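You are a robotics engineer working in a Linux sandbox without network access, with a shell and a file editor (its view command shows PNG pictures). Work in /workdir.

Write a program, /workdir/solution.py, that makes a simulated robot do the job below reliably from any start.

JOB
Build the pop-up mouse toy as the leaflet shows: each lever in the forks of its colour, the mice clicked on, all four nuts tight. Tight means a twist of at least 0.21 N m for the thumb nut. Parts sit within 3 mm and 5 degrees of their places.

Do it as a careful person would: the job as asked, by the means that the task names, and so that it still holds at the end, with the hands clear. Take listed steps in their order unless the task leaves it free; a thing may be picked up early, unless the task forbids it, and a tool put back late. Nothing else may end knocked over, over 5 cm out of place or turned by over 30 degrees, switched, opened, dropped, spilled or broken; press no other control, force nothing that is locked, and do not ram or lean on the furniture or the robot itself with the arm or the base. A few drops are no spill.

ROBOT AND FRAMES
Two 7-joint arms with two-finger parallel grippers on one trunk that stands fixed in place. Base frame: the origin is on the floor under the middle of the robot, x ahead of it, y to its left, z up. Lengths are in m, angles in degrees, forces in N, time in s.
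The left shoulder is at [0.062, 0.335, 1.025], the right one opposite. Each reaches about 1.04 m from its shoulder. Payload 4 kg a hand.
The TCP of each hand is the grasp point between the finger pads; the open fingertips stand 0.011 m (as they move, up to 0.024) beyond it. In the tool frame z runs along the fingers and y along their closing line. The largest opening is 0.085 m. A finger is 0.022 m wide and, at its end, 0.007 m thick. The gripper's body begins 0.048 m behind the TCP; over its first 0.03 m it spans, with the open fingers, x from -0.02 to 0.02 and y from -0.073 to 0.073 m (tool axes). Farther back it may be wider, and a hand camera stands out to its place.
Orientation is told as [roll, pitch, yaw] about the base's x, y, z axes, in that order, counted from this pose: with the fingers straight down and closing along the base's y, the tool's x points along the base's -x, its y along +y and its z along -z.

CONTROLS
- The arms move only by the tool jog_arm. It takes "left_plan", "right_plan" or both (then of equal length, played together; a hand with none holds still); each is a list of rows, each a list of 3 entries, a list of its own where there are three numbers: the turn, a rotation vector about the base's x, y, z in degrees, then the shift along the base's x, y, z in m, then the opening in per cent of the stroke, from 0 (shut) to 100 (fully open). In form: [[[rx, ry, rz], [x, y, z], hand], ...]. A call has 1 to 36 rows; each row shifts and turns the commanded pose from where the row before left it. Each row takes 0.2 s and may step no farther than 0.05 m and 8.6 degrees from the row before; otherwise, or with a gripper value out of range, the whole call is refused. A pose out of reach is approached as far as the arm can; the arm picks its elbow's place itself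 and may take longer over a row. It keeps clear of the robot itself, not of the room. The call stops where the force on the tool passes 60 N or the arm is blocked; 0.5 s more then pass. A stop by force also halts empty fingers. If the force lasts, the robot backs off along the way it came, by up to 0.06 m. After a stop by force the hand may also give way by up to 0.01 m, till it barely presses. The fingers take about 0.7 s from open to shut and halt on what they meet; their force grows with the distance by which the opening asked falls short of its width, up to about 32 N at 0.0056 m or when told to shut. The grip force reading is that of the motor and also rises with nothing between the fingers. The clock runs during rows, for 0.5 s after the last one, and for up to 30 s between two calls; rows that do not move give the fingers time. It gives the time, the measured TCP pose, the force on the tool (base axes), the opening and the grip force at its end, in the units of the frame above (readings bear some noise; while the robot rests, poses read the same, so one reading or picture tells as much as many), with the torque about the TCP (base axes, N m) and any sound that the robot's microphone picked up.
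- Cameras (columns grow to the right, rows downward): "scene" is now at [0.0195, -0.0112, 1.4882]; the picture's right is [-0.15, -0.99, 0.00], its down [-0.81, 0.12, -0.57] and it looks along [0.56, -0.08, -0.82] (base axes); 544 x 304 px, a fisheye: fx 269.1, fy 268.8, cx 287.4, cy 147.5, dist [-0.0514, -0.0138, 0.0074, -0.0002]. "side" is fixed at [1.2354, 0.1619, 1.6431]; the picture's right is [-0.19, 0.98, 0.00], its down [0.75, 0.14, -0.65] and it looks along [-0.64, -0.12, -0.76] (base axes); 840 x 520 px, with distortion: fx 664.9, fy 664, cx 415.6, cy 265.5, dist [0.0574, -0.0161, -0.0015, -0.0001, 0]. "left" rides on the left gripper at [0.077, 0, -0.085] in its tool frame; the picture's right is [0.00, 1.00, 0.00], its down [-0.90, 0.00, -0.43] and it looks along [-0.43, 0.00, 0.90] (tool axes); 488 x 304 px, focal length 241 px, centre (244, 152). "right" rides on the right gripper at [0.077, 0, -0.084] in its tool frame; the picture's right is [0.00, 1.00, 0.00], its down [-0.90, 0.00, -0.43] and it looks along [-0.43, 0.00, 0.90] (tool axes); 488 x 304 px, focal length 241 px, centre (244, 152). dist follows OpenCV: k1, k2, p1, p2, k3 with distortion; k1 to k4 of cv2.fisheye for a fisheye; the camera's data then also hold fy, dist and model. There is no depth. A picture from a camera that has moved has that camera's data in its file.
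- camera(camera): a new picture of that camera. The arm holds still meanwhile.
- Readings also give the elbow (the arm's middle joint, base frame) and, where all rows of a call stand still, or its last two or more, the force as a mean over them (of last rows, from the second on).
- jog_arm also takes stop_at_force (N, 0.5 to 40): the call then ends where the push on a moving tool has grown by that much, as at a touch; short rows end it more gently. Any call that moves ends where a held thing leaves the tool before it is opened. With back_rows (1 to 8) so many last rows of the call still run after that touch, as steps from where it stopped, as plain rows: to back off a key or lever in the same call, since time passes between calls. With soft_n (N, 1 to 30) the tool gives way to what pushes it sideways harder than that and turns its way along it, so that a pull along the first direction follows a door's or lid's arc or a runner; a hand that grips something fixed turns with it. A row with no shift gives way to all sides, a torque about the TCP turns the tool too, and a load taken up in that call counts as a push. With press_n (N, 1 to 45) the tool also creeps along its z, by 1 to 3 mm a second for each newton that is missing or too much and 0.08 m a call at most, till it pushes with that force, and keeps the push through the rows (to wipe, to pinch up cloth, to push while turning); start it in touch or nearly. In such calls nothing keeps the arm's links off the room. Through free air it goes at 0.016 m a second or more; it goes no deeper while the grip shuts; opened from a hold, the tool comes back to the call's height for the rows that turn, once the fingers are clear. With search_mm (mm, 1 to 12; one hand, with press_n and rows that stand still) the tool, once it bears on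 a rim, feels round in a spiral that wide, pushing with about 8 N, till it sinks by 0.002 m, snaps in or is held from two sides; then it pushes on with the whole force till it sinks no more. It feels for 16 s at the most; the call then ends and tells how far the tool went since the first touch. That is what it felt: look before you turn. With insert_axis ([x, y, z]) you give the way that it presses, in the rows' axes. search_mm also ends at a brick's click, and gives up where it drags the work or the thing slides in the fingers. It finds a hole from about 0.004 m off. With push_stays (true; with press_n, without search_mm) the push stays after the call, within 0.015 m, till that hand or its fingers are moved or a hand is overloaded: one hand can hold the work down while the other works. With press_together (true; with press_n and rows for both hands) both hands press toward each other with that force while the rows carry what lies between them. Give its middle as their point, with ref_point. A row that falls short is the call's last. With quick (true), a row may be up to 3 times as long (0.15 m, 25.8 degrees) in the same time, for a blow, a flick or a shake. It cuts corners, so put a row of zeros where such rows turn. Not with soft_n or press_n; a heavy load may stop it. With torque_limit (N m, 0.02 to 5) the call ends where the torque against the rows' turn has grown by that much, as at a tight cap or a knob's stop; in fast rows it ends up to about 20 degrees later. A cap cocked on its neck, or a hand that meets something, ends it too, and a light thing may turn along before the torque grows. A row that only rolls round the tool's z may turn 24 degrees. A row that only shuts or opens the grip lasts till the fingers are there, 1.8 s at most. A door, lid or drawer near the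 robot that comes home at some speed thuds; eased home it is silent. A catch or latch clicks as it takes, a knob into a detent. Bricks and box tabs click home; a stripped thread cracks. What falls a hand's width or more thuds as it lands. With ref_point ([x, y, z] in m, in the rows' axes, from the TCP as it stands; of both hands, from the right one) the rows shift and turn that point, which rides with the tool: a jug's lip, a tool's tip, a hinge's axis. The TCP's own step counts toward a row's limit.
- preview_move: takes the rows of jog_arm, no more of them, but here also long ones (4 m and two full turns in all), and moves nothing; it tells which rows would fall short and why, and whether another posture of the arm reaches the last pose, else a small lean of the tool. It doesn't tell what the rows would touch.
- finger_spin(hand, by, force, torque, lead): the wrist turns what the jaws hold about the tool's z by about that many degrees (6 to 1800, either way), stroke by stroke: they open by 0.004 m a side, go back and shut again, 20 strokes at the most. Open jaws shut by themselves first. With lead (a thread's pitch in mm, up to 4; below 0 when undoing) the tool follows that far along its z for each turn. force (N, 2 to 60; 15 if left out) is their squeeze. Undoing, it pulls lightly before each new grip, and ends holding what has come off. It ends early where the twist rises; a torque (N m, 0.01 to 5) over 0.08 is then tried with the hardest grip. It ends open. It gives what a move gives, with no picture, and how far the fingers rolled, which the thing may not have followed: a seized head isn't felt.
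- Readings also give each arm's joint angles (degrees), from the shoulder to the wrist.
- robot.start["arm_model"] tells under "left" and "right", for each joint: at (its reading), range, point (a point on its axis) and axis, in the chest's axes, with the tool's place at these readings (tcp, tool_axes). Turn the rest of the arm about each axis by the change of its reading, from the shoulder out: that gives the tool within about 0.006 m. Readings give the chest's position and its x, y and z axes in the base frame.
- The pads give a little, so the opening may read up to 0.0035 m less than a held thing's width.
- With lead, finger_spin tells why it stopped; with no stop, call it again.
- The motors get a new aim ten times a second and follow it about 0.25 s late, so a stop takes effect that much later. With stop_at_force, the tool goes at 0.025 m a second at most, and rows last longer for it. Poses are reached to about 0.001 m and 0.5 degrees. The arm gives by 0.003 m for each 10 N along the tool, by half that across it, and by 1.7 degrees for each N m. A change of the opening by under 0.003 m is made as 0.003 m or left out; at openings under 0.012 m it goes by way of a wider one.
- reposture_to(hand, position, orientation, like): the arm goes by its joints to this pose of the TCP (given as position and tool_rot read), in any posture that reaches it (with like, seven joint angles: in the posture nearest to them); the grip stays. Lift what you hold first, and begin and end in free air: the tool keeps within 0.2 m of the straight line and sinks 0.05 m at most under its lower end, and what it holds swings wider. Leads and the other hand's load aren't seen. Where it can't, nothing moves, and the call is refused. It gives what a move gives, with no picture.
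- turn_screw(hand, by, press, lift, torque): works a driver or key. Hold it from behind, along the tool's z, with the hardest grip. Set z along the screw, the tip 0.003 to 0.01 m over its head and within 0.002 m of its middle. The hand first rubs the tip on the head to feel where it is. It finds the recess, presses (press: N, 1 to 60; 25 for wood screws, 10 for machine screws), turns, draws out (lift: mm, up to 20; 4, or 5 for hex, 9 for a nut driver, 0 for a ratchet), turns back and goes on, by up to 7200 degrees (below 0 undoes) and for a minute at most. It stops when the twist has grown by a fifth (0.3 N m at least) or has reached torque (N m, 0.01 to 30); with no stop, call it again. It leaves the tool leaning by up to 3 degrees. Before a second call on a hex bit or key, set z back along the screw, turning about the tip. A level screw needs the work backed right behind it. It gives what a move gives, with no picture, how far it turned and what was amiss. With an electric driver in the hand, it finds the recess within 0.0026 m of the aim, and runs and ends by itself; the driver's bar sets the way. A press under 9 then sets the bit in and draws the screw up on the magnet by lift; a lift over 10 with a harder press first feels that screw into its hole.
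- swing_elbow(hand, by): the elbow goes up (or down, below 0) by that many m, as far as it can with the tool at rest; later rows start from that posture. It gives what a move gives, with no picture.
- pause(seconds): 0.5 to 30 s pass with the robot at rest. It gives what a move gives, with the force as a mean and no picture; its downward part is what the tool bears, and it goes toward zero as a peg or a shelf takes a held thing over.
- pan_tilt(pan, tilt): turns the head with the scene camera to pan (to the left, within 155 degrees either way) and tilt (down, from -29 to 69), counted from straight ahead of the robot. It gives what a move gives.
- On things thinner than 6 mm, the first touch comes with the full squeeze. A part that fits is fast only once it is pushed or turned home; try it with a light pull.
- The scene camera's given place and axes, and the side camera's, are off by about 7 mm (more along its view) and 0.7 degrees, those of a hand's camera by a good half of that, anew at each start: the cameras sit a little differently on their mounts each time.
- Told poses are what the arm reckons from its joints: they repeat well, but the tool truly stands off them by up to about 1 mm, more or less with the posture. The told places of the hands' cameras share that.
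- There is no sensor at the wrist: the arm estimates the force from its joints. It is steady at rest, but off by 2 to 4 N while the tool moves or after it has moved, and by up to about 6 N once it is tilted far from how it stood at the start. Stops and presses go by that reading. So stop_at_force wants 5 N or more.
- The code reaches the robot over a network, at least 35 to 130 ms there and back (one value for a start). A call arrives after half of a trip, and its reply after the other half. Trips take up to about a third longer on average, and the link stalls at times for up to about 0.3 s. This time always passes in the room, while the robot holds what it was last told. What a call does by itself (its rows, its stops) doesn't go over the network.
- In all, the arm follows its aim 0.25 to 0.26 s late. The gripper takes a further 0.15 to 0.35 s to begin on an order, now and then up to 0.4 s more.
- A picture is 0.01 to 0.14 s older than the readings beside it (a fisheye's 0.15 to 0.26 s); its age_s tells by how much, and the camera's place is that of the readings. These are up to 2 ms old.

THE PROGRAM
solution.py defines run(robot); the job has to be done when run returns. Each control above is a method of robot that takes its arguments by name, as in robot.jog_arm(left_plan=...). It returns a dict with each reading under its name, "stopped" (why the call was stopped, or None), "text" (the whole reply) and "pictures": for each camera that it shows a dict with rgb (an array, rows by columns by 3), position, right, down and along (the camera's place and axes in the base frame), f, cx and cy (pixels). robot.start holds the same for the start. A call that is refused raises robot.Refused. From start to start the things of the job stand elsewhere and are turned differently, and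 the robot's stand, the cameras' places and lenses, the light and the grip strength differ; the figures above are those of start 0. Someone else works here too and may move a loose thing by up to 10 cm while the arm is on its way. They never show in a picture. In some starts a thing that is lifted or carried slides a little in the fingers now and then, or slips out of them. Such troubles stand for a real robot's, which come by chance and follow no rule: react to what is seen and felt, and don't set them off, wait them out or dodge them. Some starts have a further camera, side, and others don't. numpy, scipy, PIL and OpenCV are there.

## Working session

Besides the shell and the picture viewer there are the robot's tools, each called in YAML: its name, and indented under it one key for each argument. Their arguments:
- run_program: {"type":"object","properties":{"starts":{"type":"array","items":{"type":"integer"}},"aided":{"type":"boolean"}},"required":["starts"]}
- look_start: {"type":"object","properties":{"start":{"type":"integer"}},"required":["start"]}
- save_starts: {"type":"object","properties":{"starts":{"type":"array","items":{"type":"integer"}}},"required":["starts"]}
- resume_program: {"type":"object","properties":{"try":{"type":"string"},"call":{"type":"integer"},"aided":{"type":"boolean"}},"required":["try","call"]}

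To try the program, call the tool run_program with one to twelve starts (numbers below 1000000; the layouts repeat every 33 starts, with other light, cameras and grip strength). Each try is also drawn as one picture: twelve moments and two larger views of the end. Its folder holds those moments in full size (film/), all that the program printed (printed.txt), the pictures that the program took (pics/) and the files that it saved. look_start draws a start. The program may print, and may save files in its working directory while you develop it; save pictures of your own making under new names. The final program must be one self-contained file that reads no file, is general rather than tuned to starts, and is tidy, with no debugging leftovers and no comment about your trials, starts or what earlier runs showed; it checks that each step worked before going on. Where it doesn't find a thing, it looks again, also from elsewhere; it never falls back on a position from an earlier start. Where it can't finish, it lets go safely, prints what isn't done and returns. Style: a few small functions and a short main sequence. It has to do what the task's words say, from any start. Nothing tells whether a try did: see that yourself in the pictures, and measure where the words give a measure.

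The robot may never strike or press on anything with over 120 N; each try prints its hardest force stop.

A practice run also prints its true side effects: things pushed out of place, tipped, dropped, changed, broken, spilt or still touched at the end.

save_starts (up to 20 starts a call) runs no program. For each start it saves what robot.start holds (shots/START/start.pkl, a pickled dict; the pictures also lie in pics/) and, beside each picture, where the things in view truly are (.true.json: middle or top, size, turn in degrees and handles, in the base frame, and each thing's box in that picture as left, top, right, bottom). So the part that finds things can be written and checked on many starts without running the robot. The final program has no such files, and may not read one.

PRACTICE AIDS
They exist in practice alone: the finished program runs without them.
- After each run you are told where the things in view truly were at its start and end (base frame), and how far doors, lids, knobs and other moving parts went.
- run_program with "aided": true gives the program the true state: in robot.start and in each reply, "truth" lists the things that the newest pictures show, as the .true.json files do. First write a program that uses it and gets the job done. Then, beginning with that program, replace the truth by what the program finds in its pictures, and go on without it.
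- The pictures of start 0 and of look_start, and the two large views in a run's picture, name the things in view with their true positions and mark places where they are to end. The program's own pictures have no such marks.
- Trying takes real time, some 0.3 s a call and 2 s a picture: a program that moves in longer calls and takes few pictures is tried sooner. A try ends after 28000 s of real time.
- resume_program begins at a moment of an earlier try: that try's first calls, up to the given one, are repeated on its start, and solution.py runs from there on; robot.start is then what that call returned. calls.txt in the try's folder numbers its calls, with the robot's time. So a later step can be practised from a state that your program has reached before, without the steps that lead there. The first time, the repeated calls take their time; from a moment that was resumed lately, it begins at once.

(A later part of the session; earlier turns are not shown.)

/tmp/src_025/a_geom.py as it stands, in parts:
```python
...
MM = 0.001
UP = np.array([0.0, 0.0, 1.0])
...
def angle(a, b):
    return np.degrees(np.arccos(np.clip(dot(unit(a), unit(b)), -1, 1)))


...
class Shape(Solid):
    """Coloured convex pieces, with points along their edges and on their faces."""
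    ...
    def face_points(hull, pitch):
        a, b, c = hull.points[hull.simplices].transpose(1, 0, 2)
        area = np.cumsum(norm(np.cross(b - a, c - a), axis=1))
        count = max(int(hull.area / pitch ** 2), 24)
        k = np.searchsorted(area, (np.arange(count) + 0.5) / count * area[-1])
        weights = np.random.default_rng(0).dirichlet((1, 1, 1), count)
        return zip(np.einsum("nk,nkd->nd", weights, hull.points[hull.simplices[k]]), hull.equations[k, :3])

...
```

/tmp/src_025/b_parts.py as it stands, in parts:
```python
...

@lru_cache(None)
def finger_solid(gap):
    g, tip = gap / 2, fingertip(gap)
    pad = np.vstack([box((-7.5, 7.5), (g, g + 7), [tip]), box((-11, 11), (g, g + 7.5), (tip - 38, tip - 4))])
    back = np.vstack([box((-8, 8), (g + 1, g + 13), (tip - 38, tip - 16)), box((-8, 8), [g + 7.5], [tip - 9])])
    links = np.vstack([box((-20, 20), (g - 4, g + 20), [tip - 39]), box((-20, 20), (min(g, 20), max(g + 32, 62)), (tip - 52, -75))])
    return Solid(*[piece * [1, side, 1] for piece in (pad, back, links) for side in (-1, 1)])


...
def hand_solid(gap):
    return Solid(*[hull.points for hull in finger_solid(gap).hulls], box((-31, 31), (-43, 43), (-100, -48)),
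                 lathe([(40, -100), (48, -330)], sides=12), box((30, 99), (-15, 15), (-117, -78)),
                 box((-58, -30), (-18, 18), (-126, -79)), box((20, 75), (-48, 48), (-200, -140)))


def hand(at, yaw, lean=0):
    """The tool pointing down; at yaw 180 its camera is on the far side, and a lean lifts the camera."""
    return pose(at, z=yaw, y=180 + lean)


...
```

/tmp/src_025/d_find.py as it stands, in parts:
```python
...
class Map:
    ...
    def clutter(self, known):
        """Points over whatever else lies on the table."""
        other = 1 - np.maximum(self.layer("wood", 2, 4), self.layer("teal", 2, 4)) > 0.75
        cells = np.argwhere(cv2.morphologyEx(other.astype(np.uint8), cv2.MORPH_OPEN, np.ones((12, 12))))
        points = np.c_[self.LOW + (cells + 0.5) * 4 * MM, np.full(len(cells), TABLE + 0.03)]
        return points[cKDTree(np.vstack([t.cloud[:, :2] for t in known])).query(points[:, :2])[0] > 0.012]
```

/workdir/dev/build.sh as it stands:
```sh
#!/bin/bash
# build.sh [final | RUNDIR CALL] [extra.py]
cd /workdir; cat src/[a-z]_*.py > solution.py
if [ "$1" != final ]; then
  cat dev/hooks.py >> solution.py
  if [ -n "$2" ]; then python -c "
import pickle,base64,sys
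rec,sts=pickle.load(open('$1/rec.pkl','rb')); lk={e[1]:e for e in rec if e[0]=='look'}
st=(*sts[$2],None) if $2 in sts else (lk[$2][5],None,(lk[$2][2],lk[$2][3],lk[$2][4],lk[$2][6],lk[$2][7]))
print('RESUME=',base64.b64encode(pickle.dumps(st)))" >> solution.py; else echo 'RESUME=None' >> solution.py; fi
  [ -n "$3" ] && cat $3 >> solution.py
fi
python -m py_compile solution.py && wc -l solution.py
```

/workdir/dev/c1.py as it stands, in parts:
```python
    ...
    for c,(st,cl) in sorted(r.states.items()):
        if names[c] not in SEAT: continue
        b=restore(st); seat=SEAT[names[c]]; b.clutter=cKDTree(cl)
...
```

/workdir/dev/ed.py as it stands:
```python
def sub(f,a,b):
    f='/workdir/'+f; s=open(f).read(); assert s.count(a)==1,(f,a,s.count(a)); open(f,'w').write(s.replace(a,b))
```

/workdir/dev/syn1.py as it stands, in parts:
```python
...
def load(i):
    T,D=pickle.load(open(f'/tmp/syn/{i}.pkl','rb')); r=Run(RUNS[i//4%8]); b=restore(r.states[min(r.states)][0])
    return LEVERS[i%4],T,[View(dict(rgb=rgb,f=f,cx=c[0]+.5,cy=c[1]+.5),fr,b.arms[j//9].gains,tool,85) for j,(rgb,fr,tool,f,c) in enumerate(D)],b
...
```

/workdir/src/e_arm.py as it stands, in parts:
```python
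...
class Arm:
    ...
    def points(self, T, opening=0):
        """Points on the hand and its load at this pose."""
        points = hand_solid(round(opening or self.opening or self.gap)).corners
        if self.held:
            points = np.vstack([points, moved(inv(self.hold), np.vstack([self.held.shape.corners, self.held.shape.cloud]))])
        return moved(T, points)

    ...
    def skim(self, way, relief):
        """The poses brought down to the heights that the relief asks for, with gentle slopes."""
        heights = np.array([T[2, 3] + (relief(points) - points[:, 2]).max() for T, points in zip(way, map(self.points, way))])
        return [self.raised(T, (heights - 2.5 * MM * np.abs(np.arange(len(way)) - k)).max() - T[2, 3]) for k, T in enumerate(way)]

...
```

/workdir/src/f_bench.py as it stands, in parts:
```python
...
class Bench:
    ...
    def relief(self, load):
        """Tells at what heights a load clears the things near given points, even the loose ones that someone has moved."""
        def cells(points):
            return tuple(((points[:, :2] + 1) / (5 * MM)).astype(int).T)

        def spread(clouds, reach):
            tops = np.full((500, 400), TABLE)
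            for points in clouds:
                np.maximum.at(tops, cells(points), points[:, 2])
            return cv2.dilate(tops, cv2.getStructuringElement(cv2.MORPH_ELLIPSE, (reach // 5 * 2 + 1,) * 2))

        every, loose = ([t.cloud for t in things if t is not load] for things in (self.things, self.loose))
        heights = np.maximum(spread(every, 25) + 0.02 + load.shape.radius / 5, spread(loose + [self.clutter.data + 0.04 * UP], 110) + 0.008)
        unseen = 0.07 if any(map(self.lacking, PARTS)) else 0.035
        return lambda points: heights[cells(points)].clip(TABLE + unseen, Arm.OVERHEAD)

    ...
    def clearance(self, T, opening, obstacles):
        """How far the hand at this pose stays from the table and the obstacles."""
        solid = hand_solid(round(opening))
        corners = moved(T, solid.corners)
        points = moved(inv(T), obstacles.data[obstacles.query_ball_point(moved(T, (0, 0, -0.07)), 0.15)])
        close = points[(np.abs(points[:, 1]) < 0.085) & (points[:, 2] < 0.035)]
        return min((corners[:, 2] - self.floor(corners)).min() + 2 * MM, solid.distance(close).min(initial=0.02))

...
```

```bash
cd /workdir/dev; python - <<'E'
from ed import sub
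sub('src/f_bench.py','''np.maximum(spread(every, 25) + 0.02 + load.shape.radius / 5, spread(loose + [self.clutter.data + 0.04 * UP], 110) + 0.008)''','''np.maximum(spread(every + [self.clutter.data], 25) + 0.015 + load.shape.radius / 5, spread(loose, 110) + 0.005)''')
sub('src/f_bench.py','else 0.035\n','else 0.03\n')
sub('src/e_arm.py','heights - 2.5 * MM','heights - 4 * MM')
E
export OMP_NUM_THREADS=1 OPENBLAS_NUM_THREADS=1; python c1.py 025_start150 025_start153 025_start157 | cut -c1-220
```

```text
150 78 red lever        rows 12 len 0.21 hand 20 load 21 mean h 84 0.06s [ 14  57  75  92 110 110 110]
150 96 green lever      rows 24 len 0.49 hand 20 load 20 mean h 70 0.07s [ -1  31  42  56  62  58  56  70  95 110 106  83 110]
150 113 blue lever       rows 14 len 0.24 hand 20 load 20 mean h 89 0.07s [ 13  72  96 110 104  91  83 110]
150 130 white lever      rows 11 len 0.14 hand 20 load 17 mean h 51 0.07s [14 43 59 64 64 35]
150 158 mouse on the red rows 15 len 0.30 hand 20 load 21 mean h 72 0.07s [  6  30  37  61  85 108 108 110]
150 189 mouse on the gre rows 21 len 0.11 hand 17 load 19 mean h 31 0.07s [ 0 47 33 31 31 30 31 31 30 30 35]
150 252 mouse on the gre rows 12 len 0.17 hand 20 load 34 mean h 54 0.07s [-1 46 70 70 70 43 37]
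150 325 mouse on the blu rows 10 len 0.12 hand 20 load 33 mean h 51 0.06s [-1 46 70 70 43 37]
150 620 mouse on the whi rows 17 len 0.34 hand 20 load 19 mean h 36 0.07s [45 49 48 30 30 31 30 30 35]
150 712 mouse on the whi rows 14 len 0.30 hand 20 load 19 mean h 39 0.07s [43 49 46 42 31 30 30 35]
153 56 red lever        rows 12 len 0.20 hand 20 load 21 mean h 86 0.07s [ 14  61  76  96 110 110 110]
153 74 green lever      rows 20 len 0.42 hand 20 load 21 mean h 70 0.07s [ -1  37  43  51  59  58  92 107 109  84 110]
153 91 blue lever       rows 14 len 0.23 hand 20 load 20 mean h 87 0.07s [ 14  60  88 110 110  92  83 110]
153 108 white lever      rows 21 len 0.40 hand 20 load 21 mean h 85 0.07s [ 15  44  48  72  96 110 110  92  91 106 110]
153 125 mouse on the red rows 22 len 0.39 hand 19 load 21 mean h 68 0.08s [  0  30  54  79 101 109 109  72  66  66  43  35]
153 158 mouse on the gre rows 16 len 0.18 hand 19 load 19 mean h 40 0.07s [ 0 49 60 57 33 31 31 38 35]
153 193 mouse on the blu rows 20 len 0.37 hand 20 load 19 mean h 79 0.07s [  6  30  40  65  89 109 109 100  97  92 110]
153 229 mouse on the whi rows 22 len 0.13 hand 16 load 20 mean h 31 0.07s [ 1 30 31 33 32 32 33 33 33 31 30 35]
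153 292 mouse on the whi rows 14 len 0.22 hand 20 load 19 mean h 83 0.06s [  5  51  66  82 106 109 108 110]
153 341 mouse on the whi rows 16 len 0.28 hand 20 load 19 mean h 82 0.06s [  6  51  71  79  78 102 109 108 110]
153 370 rear left spacer rows 23 len 0.40 hand 20 load 20 mean h 89 0.07s [  5  51  66  70  94 110 110  99  99 102 110 110]
153 424 rear left spacer rows 23 len 0.40 hand 20 load 20 mean h 90 0.07s [  5  51  66  74  98 110 110  99  99 102 110 110]
153 443 rear right space rows 18 len 0.26 hand 20 load 19 mean h 68 0.07s [  5  41  50  50  50  50  86 110 110 110]
153 463 front left space rows 30 len 0.59 hand 20 load 20 mean h 76 0.07s [ -1  46  51  51  51  50  50  66  90 110 110  99  99 106 110 110]
153 480 front right spac rows 22 len 0.42 hand 20 load 21 mean h 64 0.07s [  0  51  38  50  50  50  50  58  82 106 110 110]
153 497 cheese board     rows 19 len 0.32 hand 20 load 20 mean h 100 0.07s [ 20  67  94 110 110 112 112 112 112 112]
153 512 rear left nut    rows 14 len 0.25 hand 20 load 18 mean h 83 0.07s [  0  49  65  89 101 109 109 116]
153 539 rear right nut   rows 16 len 0.31 hand 20 load 18 mean h 67 0.07s [  5  30  37  40  64  88 106 107 115]
153 557 front left nut   rows 25 len 0.49 hand 20 load 18 mean h 63 0.07s [ -1  30  30  30  30  33  57  68  92  96  97 108 116]
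153 586 front right nut  rows 16 len 0.21 hand 20 load 18 mean h 30 0.07s [-3 32 32 32 32 31 30 30 35]
157 56 red lever        rows 12 len 0.20 hand 20 load 19 mean h 85 0.06s [ 14  55  75  96 110 110 110]
157 74 green lever      rows 24 len 0.46 hand 20 load 20 mean h 78 0.07s [ 12  54  63  58  58  67  75  80 104 110 108  88 110]
157 91 blue lever       rows 28 len 0.22 hand 20 load 21 mean h 94 0.08s [ 14  59 100 103 104 105 108 110 110 106  90  90  80 103 110]
157 154 blue lever       rows 17 len 0.24 hand 20 load 30 mean h 72 0.07s [  0  52  52  73  73  73  90  77 110]
157 174 white lever      rows 21 len 0.39 hand 20 load 19 mean h 82 0.07s [ 14  44  45  62  86 110 110 100  92  98 110]
157 192 mouse on the red rows 21 len 0.25 hand 5 load 23 mean h 66 0.07s [  1  49  81 107 109  82  74  33  62  56  35]
157 242 mouse on the gre rows 12 len 0.06 hand 20 load 50 mean h 28 0.07s [ 0 30 30 30 30 30 30]
157 293 mouse on the blu rows 21 len 0.40 hand 20 load 19 mean h 76 0.07s [  5  33  30  48  72  96 108 108  96  96 110]
157 317 mouse on the whi rows 21 len 0.21 hand 20 load 21 mean h 32 0.07s [ 4 31 30 31 31 32 32 32 31 48 35]
157 353 rear left spacer rows 22 len 0.39 hand 20 load 19 mean h 89 0.07s [  5  52  67  74  98 110 110 100 100 106 110 110]
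157 370 rear right space rows 15 len 0.26 hand 20 load 19 mean h 76 0.07s [  6  52  67  62  70  94 110 110]
157 387 front left space rows 25 len 0.46 hand 20 load 18 mean h 67 0.07s [  5  52  67  59  38  42  53  65  66  74  98 110 110]
157 404 front right spac rows 17 len 0.31 hand 20 load 19 mean h 68 0.07s [  6  42  42  42  51  74  98 110 110]
157 455 front right spac rows 25 len 0.02 hand 20 load 28 mean h 33 0.08s [ 4 34 35 35 34 35 35 34 34 34 33 33 34]
157 485 cheese board     rows 19 len 0.31 hand 20 load 19 mean h 101 0.07s [ 21  79  98 110 110 110 112 112 112 112]
157 502 rear left nut    rows 16 len 0.31 hand 20 load 18 mean h 82 0.07s [  0  43  63  78  98  98 106 110 117]
157 520 rear right nut   rows 17 len 0.14 hand 20 load 18 mean h 85 0.07s [  5  40  47  95 104 107 107 107 115]
157 545 front left nut   rows 20 len 0.38 hand 20 load 18 mean h 73 0.07s [ -1  40  64  88 110 110 110  89  65  49  30]
157 573 front right nut  rows 19 len 0.34 hand 20 load 18 mean h 61 0.07s [ -1  34  34  34  33  48  72  96 108 115]
```

```bash
cd /workdir/dev; python - <<'E'
from ed import sub
sub('src/b_parts.py','''def hand(at, yaw, lean=0):
''','''@lru_cache(None)
def hand_points(gap):
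    solid = hand_solid(gap)
    return np.vstack([solid.corners, [point for hull in solid.hulls for point, _ in Shape.face_points(hull, 10 * MM)]])


def hand(at, yaw, lean=0):
''')
sub('src/e_arm.py','points = hand_solid(round(opening or self.opening or self.gap)).corners','points = hand_points(round(opening or self.opening or self.gap))')
E
export OMP_NUM_THREADS=1 OPENBLAS_NUM_THREADS=1; python c1.py 025_start157 025_start149 025_start151 021_start144 021_start154 023_start148| awk '{for(i=1;i<=NF;i++) if(($i=="hand"||$i=="load") && $(i+1)<16){print;break}}' | cut -c1-220
```

```text
157 192 mouse on the red rows 21 len 0.25 hand 5 load 26 mean h 67 0.08s [  1  49  81 107 109  83  74  42  62  56  35]
149 343 mouse on the whi rows 23 len 0.11 hand 15 load 19 mean h 30 0.08s [-2 30 30 30 32 31 32 32 32 31 31 35]
154 294 mouse on the whi rows 23 len 0.12 hand 15 load 20 mean h 30 0.08s [ 0 30 30 32 33 32 32 33 33 31 30 35]
148 187 red lever        rows 6 len 0.00 hand 5 load 1 mean h 90 0.06s [ 30  88 110 110]
148 649 mouse on the red rows 27 len 0.06 hand 13 load 34 mean h 42 0.09s [ 5 38 38 42 49 49 50 53 42 42 41 40 40 35]
```

```bash
cd /workdir/dev; export OMP_NUM_THREADS=1 OPENBLAS_NUM_THREADS=1; cat c1.py | sed 's/if names\[c\] not in SEAT/if c!=192/' > /tmp/c2.py; cat >> /tmp/c2.py <<'E'
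        for X in P[::2]:
            d=[(b.clearance(X,m.width,cKDTree(t.cloud)),t.kind.name) for t in b.things if t is not p]; print(six(X), angle(X[:3,2],-UP).round(), min(d))
E
PYTHONPATH=. python /tmp/c2.py 025_start157
```

```text
Traceback (most recent call last):
  File "/tmp/c2.py", line 2, in <module>
    from rec import *
  File "/workdir/dev/rec.py", line 1, in <module>
    from lib import *
  File "/workdir/dev/lib.py", line 3, in <module>
    for _f in sorted(glob.glob('/workdir/src/[a-z]_*.py')): exec(compile(open(_f).read(),_f,'exec'))
                                                            ~~~~^^^^^^^^^^^^^^^^^^^^^^^^^^^^^^^^^^^^
  File "/workdir/src/a_geom.py", line 6, in <module>
    import cv2
ModuleNotFoundError: No module named 'cv2'
```

```bash
cd /workdir/dev; export OMP_NUM_THREADS=1 OPENBLAS_NUM_THREADS=1; cp /tmp/c2.py c2.py; python c2.py 025_start157
```

```text
157 192 mouse on the red rows 21 len 0.25 hand 5 load 26 mean h 67 0.08s [  1  49  81 107 109  83  74  42  62  56  35]
[761.52 108.36 780.59 157.06 -20.11 -10.01] 30.0 (np.float64(0.0017249067976066457), 'base')
[761.52 108.36 796.45 157.06 -20.11 -10.01] 30.0 (np.float64(0.007181256879060044), 'base')
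[761.52 108.36 812.32 157.06 -20.11 -10.01] 30.0 (np.float64(0.012637606960513664), 'base')
[761.52 108.36 828.19 157.06 -20.11 -10.01] 30.0 (np.float64(0.02), 'base')
[761.52 108.36 844.05 157.06 -20.11 -10.01] 30.0 (np.float64(0.02), 'base')
[761.52 108.36 854.62 157.06 -20.11 -10.01] 30.0 (np.float64(0.02), 'base')
[761.52 108.36 859.89 157.06 -20.11 -10.01] 30.0 (np.float64(0.02), 'base')
[751.59 114.43 875.89 161.9  -20.28 -14.75] 27.0 (np.float64(0.02), 'base')
[741.69 120.53 884.99 166.63 -19.89 -19.48] 24.0 (np.float64(0.02), 'base')
[731.82 126.66 887.19 171.19 -18.96 -24.13] 21.0 (np.float64(0.02), 'base')
[721.89 132.73 888.45 175.52 -17.5  -28.75] 18.0 (np.float64(0.02), 'base')
[711.95 138.8  889.29 179.57 -15.56 -33.21] 16.0 (np.float64(0.02), 'base')
[ 702.02  144.86  889.69 -176.7   -13.16  -37.47] 14.0 (np.float64(0.02), 'base')
[ 692.15  151.    887.75 -173.47  -10.29  -41.53] 12.0 (np.float64(0.02), 'base')
[ 682.25  157.1   879.72 -170.62   -7.12  -45.37] 12.0 (np.float64(0.02), 'base')
[ 672.32  163.16  865.59 -168.14   -3.67  -49.  ] 12.0 (np.float64(0.02), 'base')
[ 664.05  168.23  856.65 -166.46   -0.48  -51.87] 14.0 (np.float64(0.02), 'base')
[ 654.99  173.83  853.32 -164.92    3.15  -54.9 ] 15.0 (np.float64(0.019485372770031376), 'base')
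[ 645.12  179.96  855.59 -163.58    7.22  -58.11] 18.0 (np.float64(0.02), 'base')
[ 635.19  186.03  839.59 -162.75   11.53  -61.25] 21.0 (np.float64(0.02), 'base')
[ 625.25  192.1   828.59 -162.32   15.92  -64.35] 24.0 (np.float64(0.02), 'base')
[ 615.32  198.16  822.59 -162.3    20.36  -67.48] 27.0 (np.float64(0.02), 'base')
[ 605.45  204.3   829.85 -162.82   24.9   -70.68] 30.0 (np.float64(0.02), 'base')
[ 595.55  210.4   835.85 -163.84   29.42  -74.05] 33.0 (np.float64(0.02), 'base')
[ 585.62  216.46  840.59 -165.42   33.88  -77.68] 37.0 (np.float64(0.02), 'base')
[ 575.75  222.53  826.52 -167.8    38.23  -81.75] 40.0 (np.float64(0.02), 'base')
[ 565.85  228.63  823.19 -170.92   42.43  -86.31] 43.0 (np.float64(0.01811928109128144), 'red lever')
[ 555.92  234.76  830.59 -174.92   46.42  -91.51] 47.0 (np.float64(0.02), 'base')
[ 549.32  238.76  835.05 -178.21   48.83  -95.41] 49.0 (np.float64(0.02), 'base')
[546.02 240.76 827.82 180.    49.97 -97.51] 50.0 (np.float64(0.018853460623393187), 'red lever')
[546.02 240.76 808.89 180.    49.97 -97.51] 50.0 (np.float64(0.005311815841622852), 'red lever')
[546.02 240.76 808.89 180.    49.97 -97.51] 50.0 (np.float64(0.005311815841622852), 'red lever')
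```

```bash
cd /workdir; dev/build.sh; ls runs/025_start157/film
```

```text
1798 solution.py
00_0s.png
01_44s.png
02_118s.png
03_170s.png
04_239s.png
05_404s.png
06_560s.png
07_851s.png
08_1055s.png
09_1283s.png
10_1633s.png
11_1867s.png
```

View /workdir/runs/025_start157/film.png

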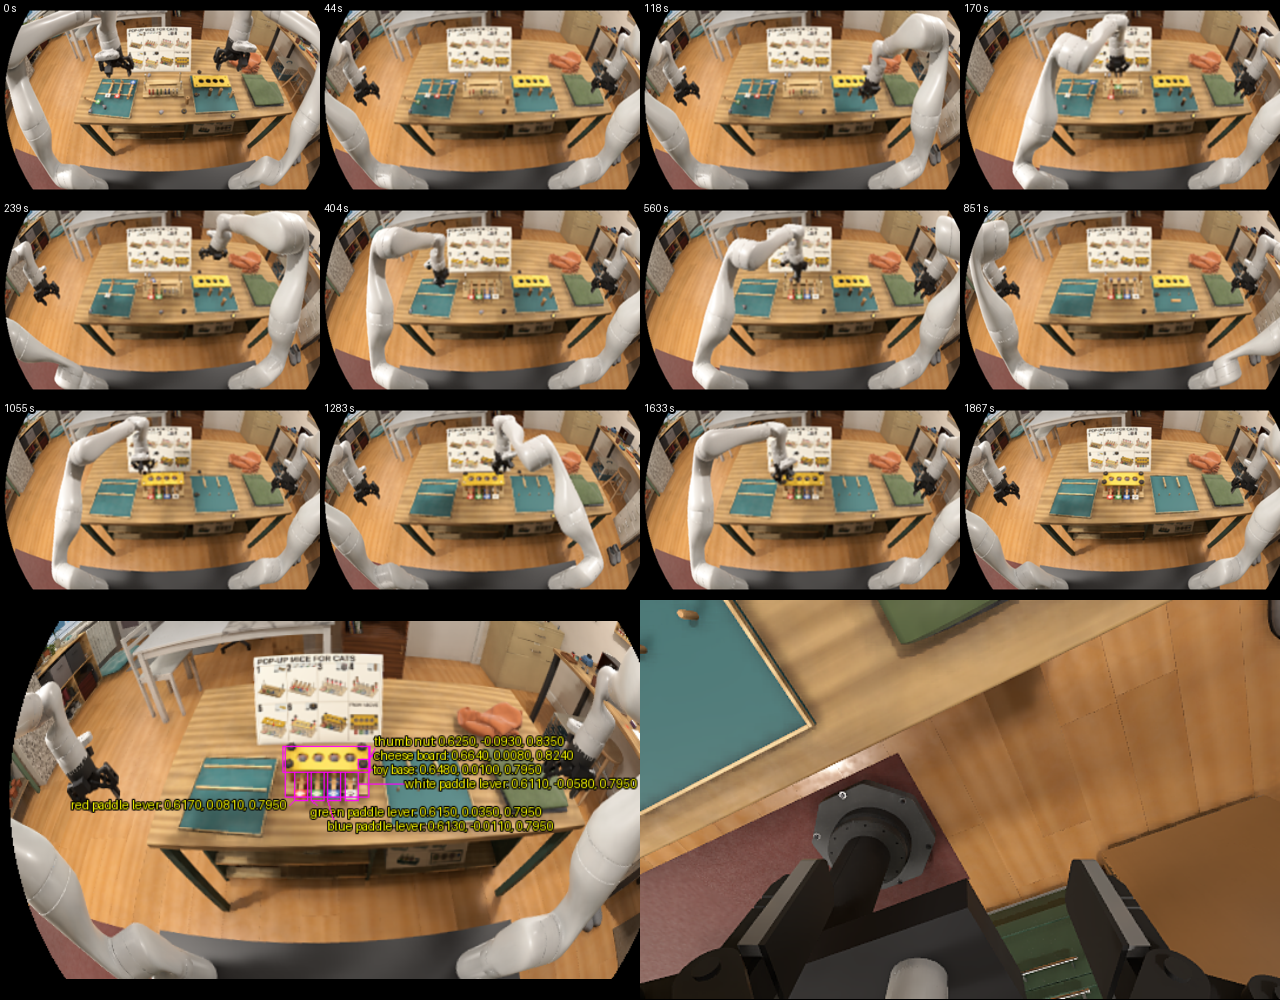

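run_program:
  starts: [159,160,163,164,178,179]
  aided: false

```text
start 159: the program ran to its end; ended at 1706 s after 514 calls; force stops 0; side effects: none; picture: runs/026_start159/film.png
truly, at the start (base frame, m): toy base middle [0.705, -0.029, 0.795], turned -96.0 degrees; red paddle lever middle [0.704, 0.233, 0.78], turned -90.0 degrees; green paddle lever middle [0.774, 0.43, 0.767], turned -71.0 degrees; blue paddle lever middle [0.704, 0.169, 0.78], turned -90.0 degrees; white paddle lever middle [0.704, 0.297, 0.78], turned -90.0 degrees; wooden spacer middle [0.784, -0.195, 0.778], turned -4.0 degrees; wooden spacer middle [0.64, -0.313, 0.783], turned -90.0 degrees; wooden spacer middle [0.64, -0.377, 0.783], turned -90.0 degrees; wooden spacer middle [0.547, -0.387, 0.783], turned -166.0 degrees; cheese board middle [0.735, -0.345, 0.775], turned -90.0 degrees; mouse head middle [0.547, 0.38, 0.766], turned -62.0 degrees; mouse head middle [0.57, 0.297, 0.768], turned -90.0 degrees; mouse head middle [0.537, 0.083, 0.76], turned -113.0 degrees; mouse head middle [0.843, 0.077, 0.76], turned 116.0 degrees; thumb nut middle [0.586, -0.127, 0.757], turned 178.0 degrees; thumb nut middle [0.508, -0.05, 0.757], turned -157.0 degrees
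truly, at the end (base frame, m): toy base middle [0.64, -0.029, 0.795], turned -97.0 degrees; red paddle lever middle [0.615, 0.043, 0.795], turned -97.0 degrees; green paddle lever middle [0.609, -0.002, 0.795], turned -96.0 degrees; blue paddle lever middle [0.604, -0.048, 0.795], turned -97.0 degrees; white paddle lever middle [0.598, -0.094, 0.795], turned -97.0 degrees; wooden spacer middle [0.702, 0.067, 0.792], turned 18.0 degrees; wooden spacer middle [0.678, -0.139, 0.792], turned -57.0 degrees; wooden spacer middle [0.635, 0.076, 0.792], turned -114.0 degrees; wooden spacer middle [0.61, -0.131, 0.792], turned -179.0 degrees; cheese board middle [0.656, -0.032, 0.824], turned -97.0 degrees; mouse head middle [0.654, -0.101, 0.815], turned -98.0 degrees; mouse head middle [0.659, -0.055, 0.814], turned -97.0 degrees; mouse head middle [0.665, -0.008, 0.814], turned -95.0 degrees; mouse head middle [0.671, 0.036, 0.815], turned -97.0 degrees; thumb nut middle [0.677, -0.139, 0.835], turned -52.0 degrees; thumb nut middle [0.635, 0.076, 0.835], turned 66.0 degrees
The toy is built.

start 160: the program ran to its end; ended at 1908 s after 584 calls; force stops 0; side effects: none; picture: runs/026_start160/film.png
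truly, at the start (base frame, m): toy base middle [0.667, 0.019, 0.795], turned -79.0 degrees; red paddle lever middle [0.704, 0.283, 0.78], turned -90.0 degrees; green paddle lever middle [0.601, 0.464, 0.767], turned -91.0 degrees; blue paddle lever middle [0.704, 0.219, 0.78], turned -90.0 degrees; white paddle lever middle [0.704, 0.347, 0.78], turned -90.0 degrees; wooden spacer middle [0.529, -0.06, 0.778], turned 128.0 degrees; wooden spacer middle [0.64, -0.263, 0.783], turned -90.0 degrees; wooden spacer middle [0.64, -0.327, 0.783], turned -90.0 degrees; wooden spacer middle [0.591, -0.4, 0.783], turned 37.0 degrees; cheese board middle [0.735, -0.295, 0.775], turned -90.0 degrees; mouse head middle [0.54, 0.264, 0.765], turned 115.0 degrees; mouse head middle [0.57, 0.347, 0.768], turned -90.0 degrees; mouse head middle [0.524, 0.099, 0.76], turned 175.0 degrees; mouse head middle [0.587, 0.41, 0.765], turned -22.0 degrees; thumb nut middle [0.565, -0.15, 0.76], turned 20.0 degrees; thumb nut middle [0.491, -0.27, 0.757], turned -21.0 degrees
truly, at the end (base frame, m): toy base middle [0.569, 0.053, 0.795], turned -115.0 degrees; red paddle lever middle [0.567, 0.129, 0.795], turned -115.0 degrees; green paddle lever middle [0.548, 0.087, 0.795], turned -116.0 degrees; blue paddle lever middle [0.529, 0.046, 0.795], turned -116.0 degrees; white paddle lever middle [0.509, 0.005, 0.795], turned -115.0 degrees; wooden spacer middle [0.658, 0.126, 0.792], turned 177.0 degrees; wooden spacer middle [0.571, -0.062, 0.792], turned -132.0 degrees; wooden spacer middle [0.597, 0.155, 0.792], turned -82.0 degrees; wooden spacer middle [0.509, -0.034, 0.792], turned 28.0 degrees; cheese board middle [0.584, 0.046, 0.824], turned -115.0 degrees; mouse head middle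 [0.598, 0.063, 0.814], turned -117.0 degrees; mouse head middle [0.579, 0.022, 0.815], turned -115.0 degrees; mouse head middle [0.618, 0.105, 0.814], turned -115.0 degrees; mouse head middle [0.56, -0.019, 0.814], turned -114.0 degrees; thumb nut middle [0.597, 0.155, 0.835], turned 38.0 degrees; thumb nut middle [0.571, -0.063, 0.835], turned -27.0 degrees
Looking over the table again: the base has moved.
The toy is built.

start 163: the program ran to its end; ended at 1764 s after 567 calls; force stops 0; side effects: none; picture: runs/026_start163/film.png
truly, at the start (base frame, m): toy base middle [0.752, 0.065, 0.795], turned -92.0 degrees; red paddle lever middle [0.754, 0.333, 0.78], turned -90.0 degrees; green paddle lever middle [0.701, 0.505, 0.777], turned 175.0 degrees; blue paddle lever middle [0.754, 0.269, 0.78], turned -90.0 degrees; white paddle lever middle [0.754, 0.397, 0.78], turned -90.0 degrees; wooden spacer middle [0.871, -0.06, 0.778], turned -166.0 degrees; wooden spacer middle [0.69, -0.213, 0.783], turned -90.0 degrees; wooden spacer middle [0.69, -0.277, 0.783], turned -90.0 degrees; wooden spacer middle [0.639, -0.209, 0.783], turned 57.0 degrees; cheese board middle [0.785, -0.245, 0.775], turned -90.0 degrees; mouse head middle [0.582, 0.297, 0.765], turned -37.0 degrees; mouse head middle [0.62, 0.397, 0.768], turned -90.0 degrees; mouse head middle [0.642, 0.263, 0.765], turned 68.0 degrees; mouse head middle [0.568, 0.168, 0.76], turned 165.0 degrees; thumb nut middle [0.648, -0.135, 0.762], turned -145.0 degrees; thumb nut middle [0.552, -0.126, 0.76], turned -65.0 degrees
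truly, at the end (base frame, m): toy base middle [0.643, 0.064, 0.795], turned -93.0 degrees; red paddle lever middle [0.612, 0.134, 0.795], turned -92.0 degrees; green paddle lever middle [0.61, 0.088, 0.795], turned -93.0 degrees; blue paddle lever middle [0.608, 0.043, 0.795], turned -93.0 degrees; white paddle lever middle [0.605, -0.005, 0.795], turned -93.0 degrees; wooden spacer middle [0.697, 0.165, 0.792], turned 172.0 degrees; wooden spacer middle [0.688, -0.042, 0.792], turned -25.0 degrees; wooden spacer middle [0.62, -0.039, 0.792], turned -103.0 degrees; wooden spacer middle [0.629, 0.168, 0.792], turned 65.0 degrees; cheese board middle [0.659, 0.063, 0.824], turned -92.0 degrees; mouse head middle [0.664, 0.04, 0.815], turned -93.0 degrees; mouse head middle [0.661, -0.008, 0.815], turned -94.0 degrees; mouse head middle [0.668, 0.131, 0.815], turned -93.0 degrees; mouse head middle [0.666, 0.086, 0.814], turned -93.0 degrees; thumb nut middle [0.697, 0.165, 0.835], turned -77.0 degrees; thumb nut middle [0.688, -0.042, 0.835], turned -78.0 degrees
Looking over the table again: stopped in row 3 (left hand): the held thing left the tool; the commanded pose is now the measured one.
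The toy is built.

start 164: the program ran to its end; ended at 2023 s after 1096 calls; force stops 0; side effects: none; picture: runs/026_start164/film.png
truly, at the start (base frame, m): toy base middle [0.729, 0.072, 0.795], turned -104.0 degrees; red paddle lever middle [0.754, 0.333, 0.78], turned -90.0 degrees; green paddle lever middle [0.795, 0.512, 0.776], turned 24.0 degrees; blue paddle lever middle [0.754, 0.269, 0.78], turned -90.0 degrees; white paddle lever middle [0.754, 0.397, 0.78], turned -90.0 degrees; wooden spacer middle [0.879, 0.004, 0.778], turned 167.0 degrees; wooden spacer middle [0.693, -0.214, 0.783], turned -90.0 degrees; wooden spacer middle [0.694, -0.278, 0.783], turned -90.0 degrees; wooden spacer middle [0.688, -0.166, 0.783], turned 66.0 degrees; cheese board middle [0.789, -0.246, 0.775], turned -90.0 degrees; mouse head middle [0.584, 0.546, 0.76], turned -36.0 degrees; mouse head middle [0.62, 0.397, 0.768], turned -90.0 degrees; mouse head middle [0.572, 0.156, 0.76], turned -170.0 degrees; mouse head middle [0.567, 0.051, 0.761], turned -121.0 degrees; thumb nut middle [0.598, -0.286, 0.762], turned -41.0 degrees; thumb nut middle [0.558, -0.195, 0.76], turned 138.0 degrees
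truly, at the end (base frame, m): toy base middle [0.659, 0.082, 0.795], turned -108.0 degrees; red paddle lever middle [0.647, 0.157, 0.795], turned -108.0 degrees; green paddle lever middle [0.634, 0.114, 0.795], turned -107.0 degrees; blue paddle lever middle [0.62, 0.07, 0.795], turned -107.0 degrees; white paddle lever middle [0.606, 0.027, 0.795], turned -108.0 degrees; wooden spacer middle [0.738, 0.166, 0.792], turned 146.0 degrees; wooden spacer middle [0.655, 0.176, 0.814], turned -106.0 degrees; wooden spacer middle [0.61, -0.011, 0.792], turned -125.0 degrees; wooden spacer middle [0.675, -0.032, 0.792], turned 124.0 degrees; cheese board middle [0.673, 0.074, 0.846], turned -108.0 degrees; mouse head middle [0.659, 0.01, 0.815], turned -108.0 degrees; mouse head middle [0.673, 0.053, 0.816], turned -107.0 degrees; mouse head middle [0.687, 0.097, 0.815], turned -107.0 degrees; mouse head middle [0.7, 0.139, 0.814], turned -108.0 degrees; thumb nut middle [0.597, -0.286, 0.762], turned -41.0 degrees; thumb nut middle [0.558, -0.196, 0.76], turned 139.0 degrees
Looking over the table again: the mouse on the white lever does not go in.
Looking over the table again: the cheese board does not go in.
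Looking over the table again: the base or a tray is not to be seen.
Looking over the table again: the base or a tray is not to be seen.
Looking over the table again: the base or a tray is not to be seen.
Looking over the table again: the base or a tray is not to be seen.
Looking over the table again: the base or a tray is not to be seen.
Looking over the table again: the base or a tray is not to be seen.
Looking over the table again: the base or a tray is not to be seen.
Looking over the table again: the base or a tray is not to be seen.
Looking over the table again: the base or a tray is not to be seen.
Not fitted: cheese board, rear left nut, rear right nut, front left nut, front right nut

start 178: the program ran to its end; ended at 2809 s after 1066 calls; force stops 0; side effects: none; picture: runs/026_start178/film.png
truly, at the start (base frame, m): toy base middle [0.639, -0.075, 0.795], turned -96.0 degrees; red paddle lever middle [0.654, 0.183, 0.78], turned -90.0 degrees; green paddle lever middle [0.701, 0.372, 0.775], turned -157.0 degrees; blue paddle lever middle [0.654, 0.119, 0.78], turned -90.0 degrees; white paddle lever middle [0.654, 0.247, 0.78], turned -90.0 degrees; wooden spacer middle [0.473, -0.595, 0.778], turned -43.0 degrees; wooden spacer middle [0.59, -0.363, 0.783], turned -90.0 degrees; wooden spacer middle [0.59, -0.427, 0.783], turned -90.0 degrees; wooden spacer middle [0.602, -0.514, 0.783], turned -147.0 degrees; cheese board middle [0.685, -0.395, 0.775], turned -90.0 degrees; mouse head middle [0.605, 0.291, 0.767], turned -153.0 degrees; mouse head middle [0.52, 0.247, 0.768], turned -90.0 degrees; mouse head middle [0.791, 0.058, 0.76], turned 18.0 degrees; mouse head middle [0.463, -0.021, 0.76], turned -171.0 degrees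; thumb nut middle [0.478, -0.109, 0.757], turned 125.0 degrees; thumb nut middle [0.71, -0.244, 0.757], turned -177.0 degrees
truly, at the end (base frame, m): toy base middle [0.62, -0.076, 0.795], turned -97.0 degrees; red paddle lever middle [0.595, -0.002, 0.795], turned -98.0 degrees; green paddle lever middle [0.589, -0.048, 0.795], turned -98.0 degrees; blue paddle lever middle [0.583, -0.094, 0.795], turned -97.0 degrees; white paddle lever middle [0.577, -0.139, 0.795], turned -97.0 degrees; wooden spacer middle [0.588, -0.177, 0.792], turned -36.0 degrees; wooden spacer middle [0.683, 0.021, 0.792], turned -42.0 degrees; wooden spacer middle [0.656, -0.185, 0.792], turned -105.0 degrees; wooden spacer middle [0.615, 0.029, 0.792], turned -106.0 degrees; cheese board middle [0.636, -0.078, 0.824], turned -97.0 degrees; mouse head middle [0.633, -0.145, 0.815], turned -97.0 degrees; mouse head middle [0.639, -0.101, 0.816], turned -97.0 degrees; mouse head middle [0.65, -0.01, 0.815], turned -97.0 degrees; mouse head middle [0.644, -0.056, 0.815], turned -97.0 degrees; thumb nut middle [0.588, -0.176, 0.835], turned -39.0 degrees; thumb nut middle [0.682, 0.021, 0.835], turned 82.0 degrees
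Looking over the table again: no way to move the white lever.
Looking over the table again: the nut is not where it was.
Looking over the table again: the nut is not where it was.
Looking over the table again: the nut is not where it was.
Looking over the table again: the nut is not where it was.
Looking over the table again: the nut is not where it was.
Looking over the table again: no nut is to be seen.
Looking over the table again: the nut is not where it was.
Looking over the table again: the nut is not where it was.
Looking over the table again: no way to move the nut.
The toy is built.

start 179: the program ran to its end; ended at 1885 s after 633 calls; force stops 0; side effects: none; picture: runs/026_start179/film.png
truly, at the start (base frame, m): toy base middle [0.62, 0.004, 0.795], turned -79.0 degrees; red paddle lever middle [0.654, 0.283, 0.78], turned -90.0 degrees; green paddle lever middle [0.501, 0.269, 0.776], turned 57.0 degrees; blue paddle lever middle [0.654, 0.219, 0.78], turned -90.0 degrees; white paddle lever middle [0.654, 0.347, 0.78], turned -90.0 degrees; wooden spacer middle [0.55, -0.396, 0.783], turned -134.0 degrees; wooden spacer middle [0.59, -0.263, 0.783], turned -90.0 degrees; wooden spacer middle [0.59, -0.327, 0.783], turned -90.0 degrees; wooden spacer middle [0.44, -0.314, 0.778], turned -118.0 degrees; cheese board middle [0.685, -0.295, 0.775], turned -90.0 degrees; mouse head middle [0.571, 0.491, 0.76], turned 137.0 degrees; mouse head middle [0.52, 0.347, 0.768], turned -90.0 degrees; mouse head middle [0.485, 0.504, 0.76], turned 69.0 degrees; mouse head middle [0.633, 0.513, 0.76], turned 124.0 degrees; thumb nut middle [0.498, -0.234, 0.762], turned -23.0 degrees; thumb nut middle [0.475, -0.149, 0.76], turned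 143.0 degrees
truly, at the end (base frame, m): toy base middle [0.619, 0.003, 0.795], turned -79.0 degrees; red paddle lever middle [0.573, 0.064, 0.795], turned -79.0 degrees; green paddle lever middle [0.582, 0.019, 0.795], turned -79.0 degrees; blue paddle lever middle [0.59, -0.026, 0.795], turned -79.0 degrees; white paddle lever middle [0.599, -0.071, 0.795], turned -79.0 degrees; wooden spacer middle [0.621, -0.102, 0.792], turned -162.0 degrees; wooden spacer middle [0.649, 0.115, 0.792], turned -26.0 degrees; wooden spacer middle [0.688, -0.089, 0.792], turned -165.0 degrees; wooden spacer middle [0.582, 0.102, 0.792], turned -18.0 degrees; cheese board middle [0.635, 0.006, 0.824], turned -79.0 degrees; mouse head middle [0.637, 0.029, 0.815], turned -79.0 degrees; mouse head middle [0.628, 0.075, 0.815], turned -79.0 degrees; mouse head middle [0.654, -0.06, 0.815], turned -78.0 degrees; mouse head middle [0.645, -0.016, 0.815], turned -79.0 degrees; thumb nut middle [0.582, 0.102, 0.835], turned -19.0 degrees; thumb nut middle [0.648, 0.115, 0.835], turned -164.0 degrees
Looking over the table again: stopped in row 23 (left hand): the held thing left the tool; the commanded pose is now the measured one.
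Looking over the table again: stopped in row 7 (left hand): the held thing left the tool; the commanded pose is now the measured one.
Looking over the table again: the mouse sits askew in the fingers.
The toy is built.
```

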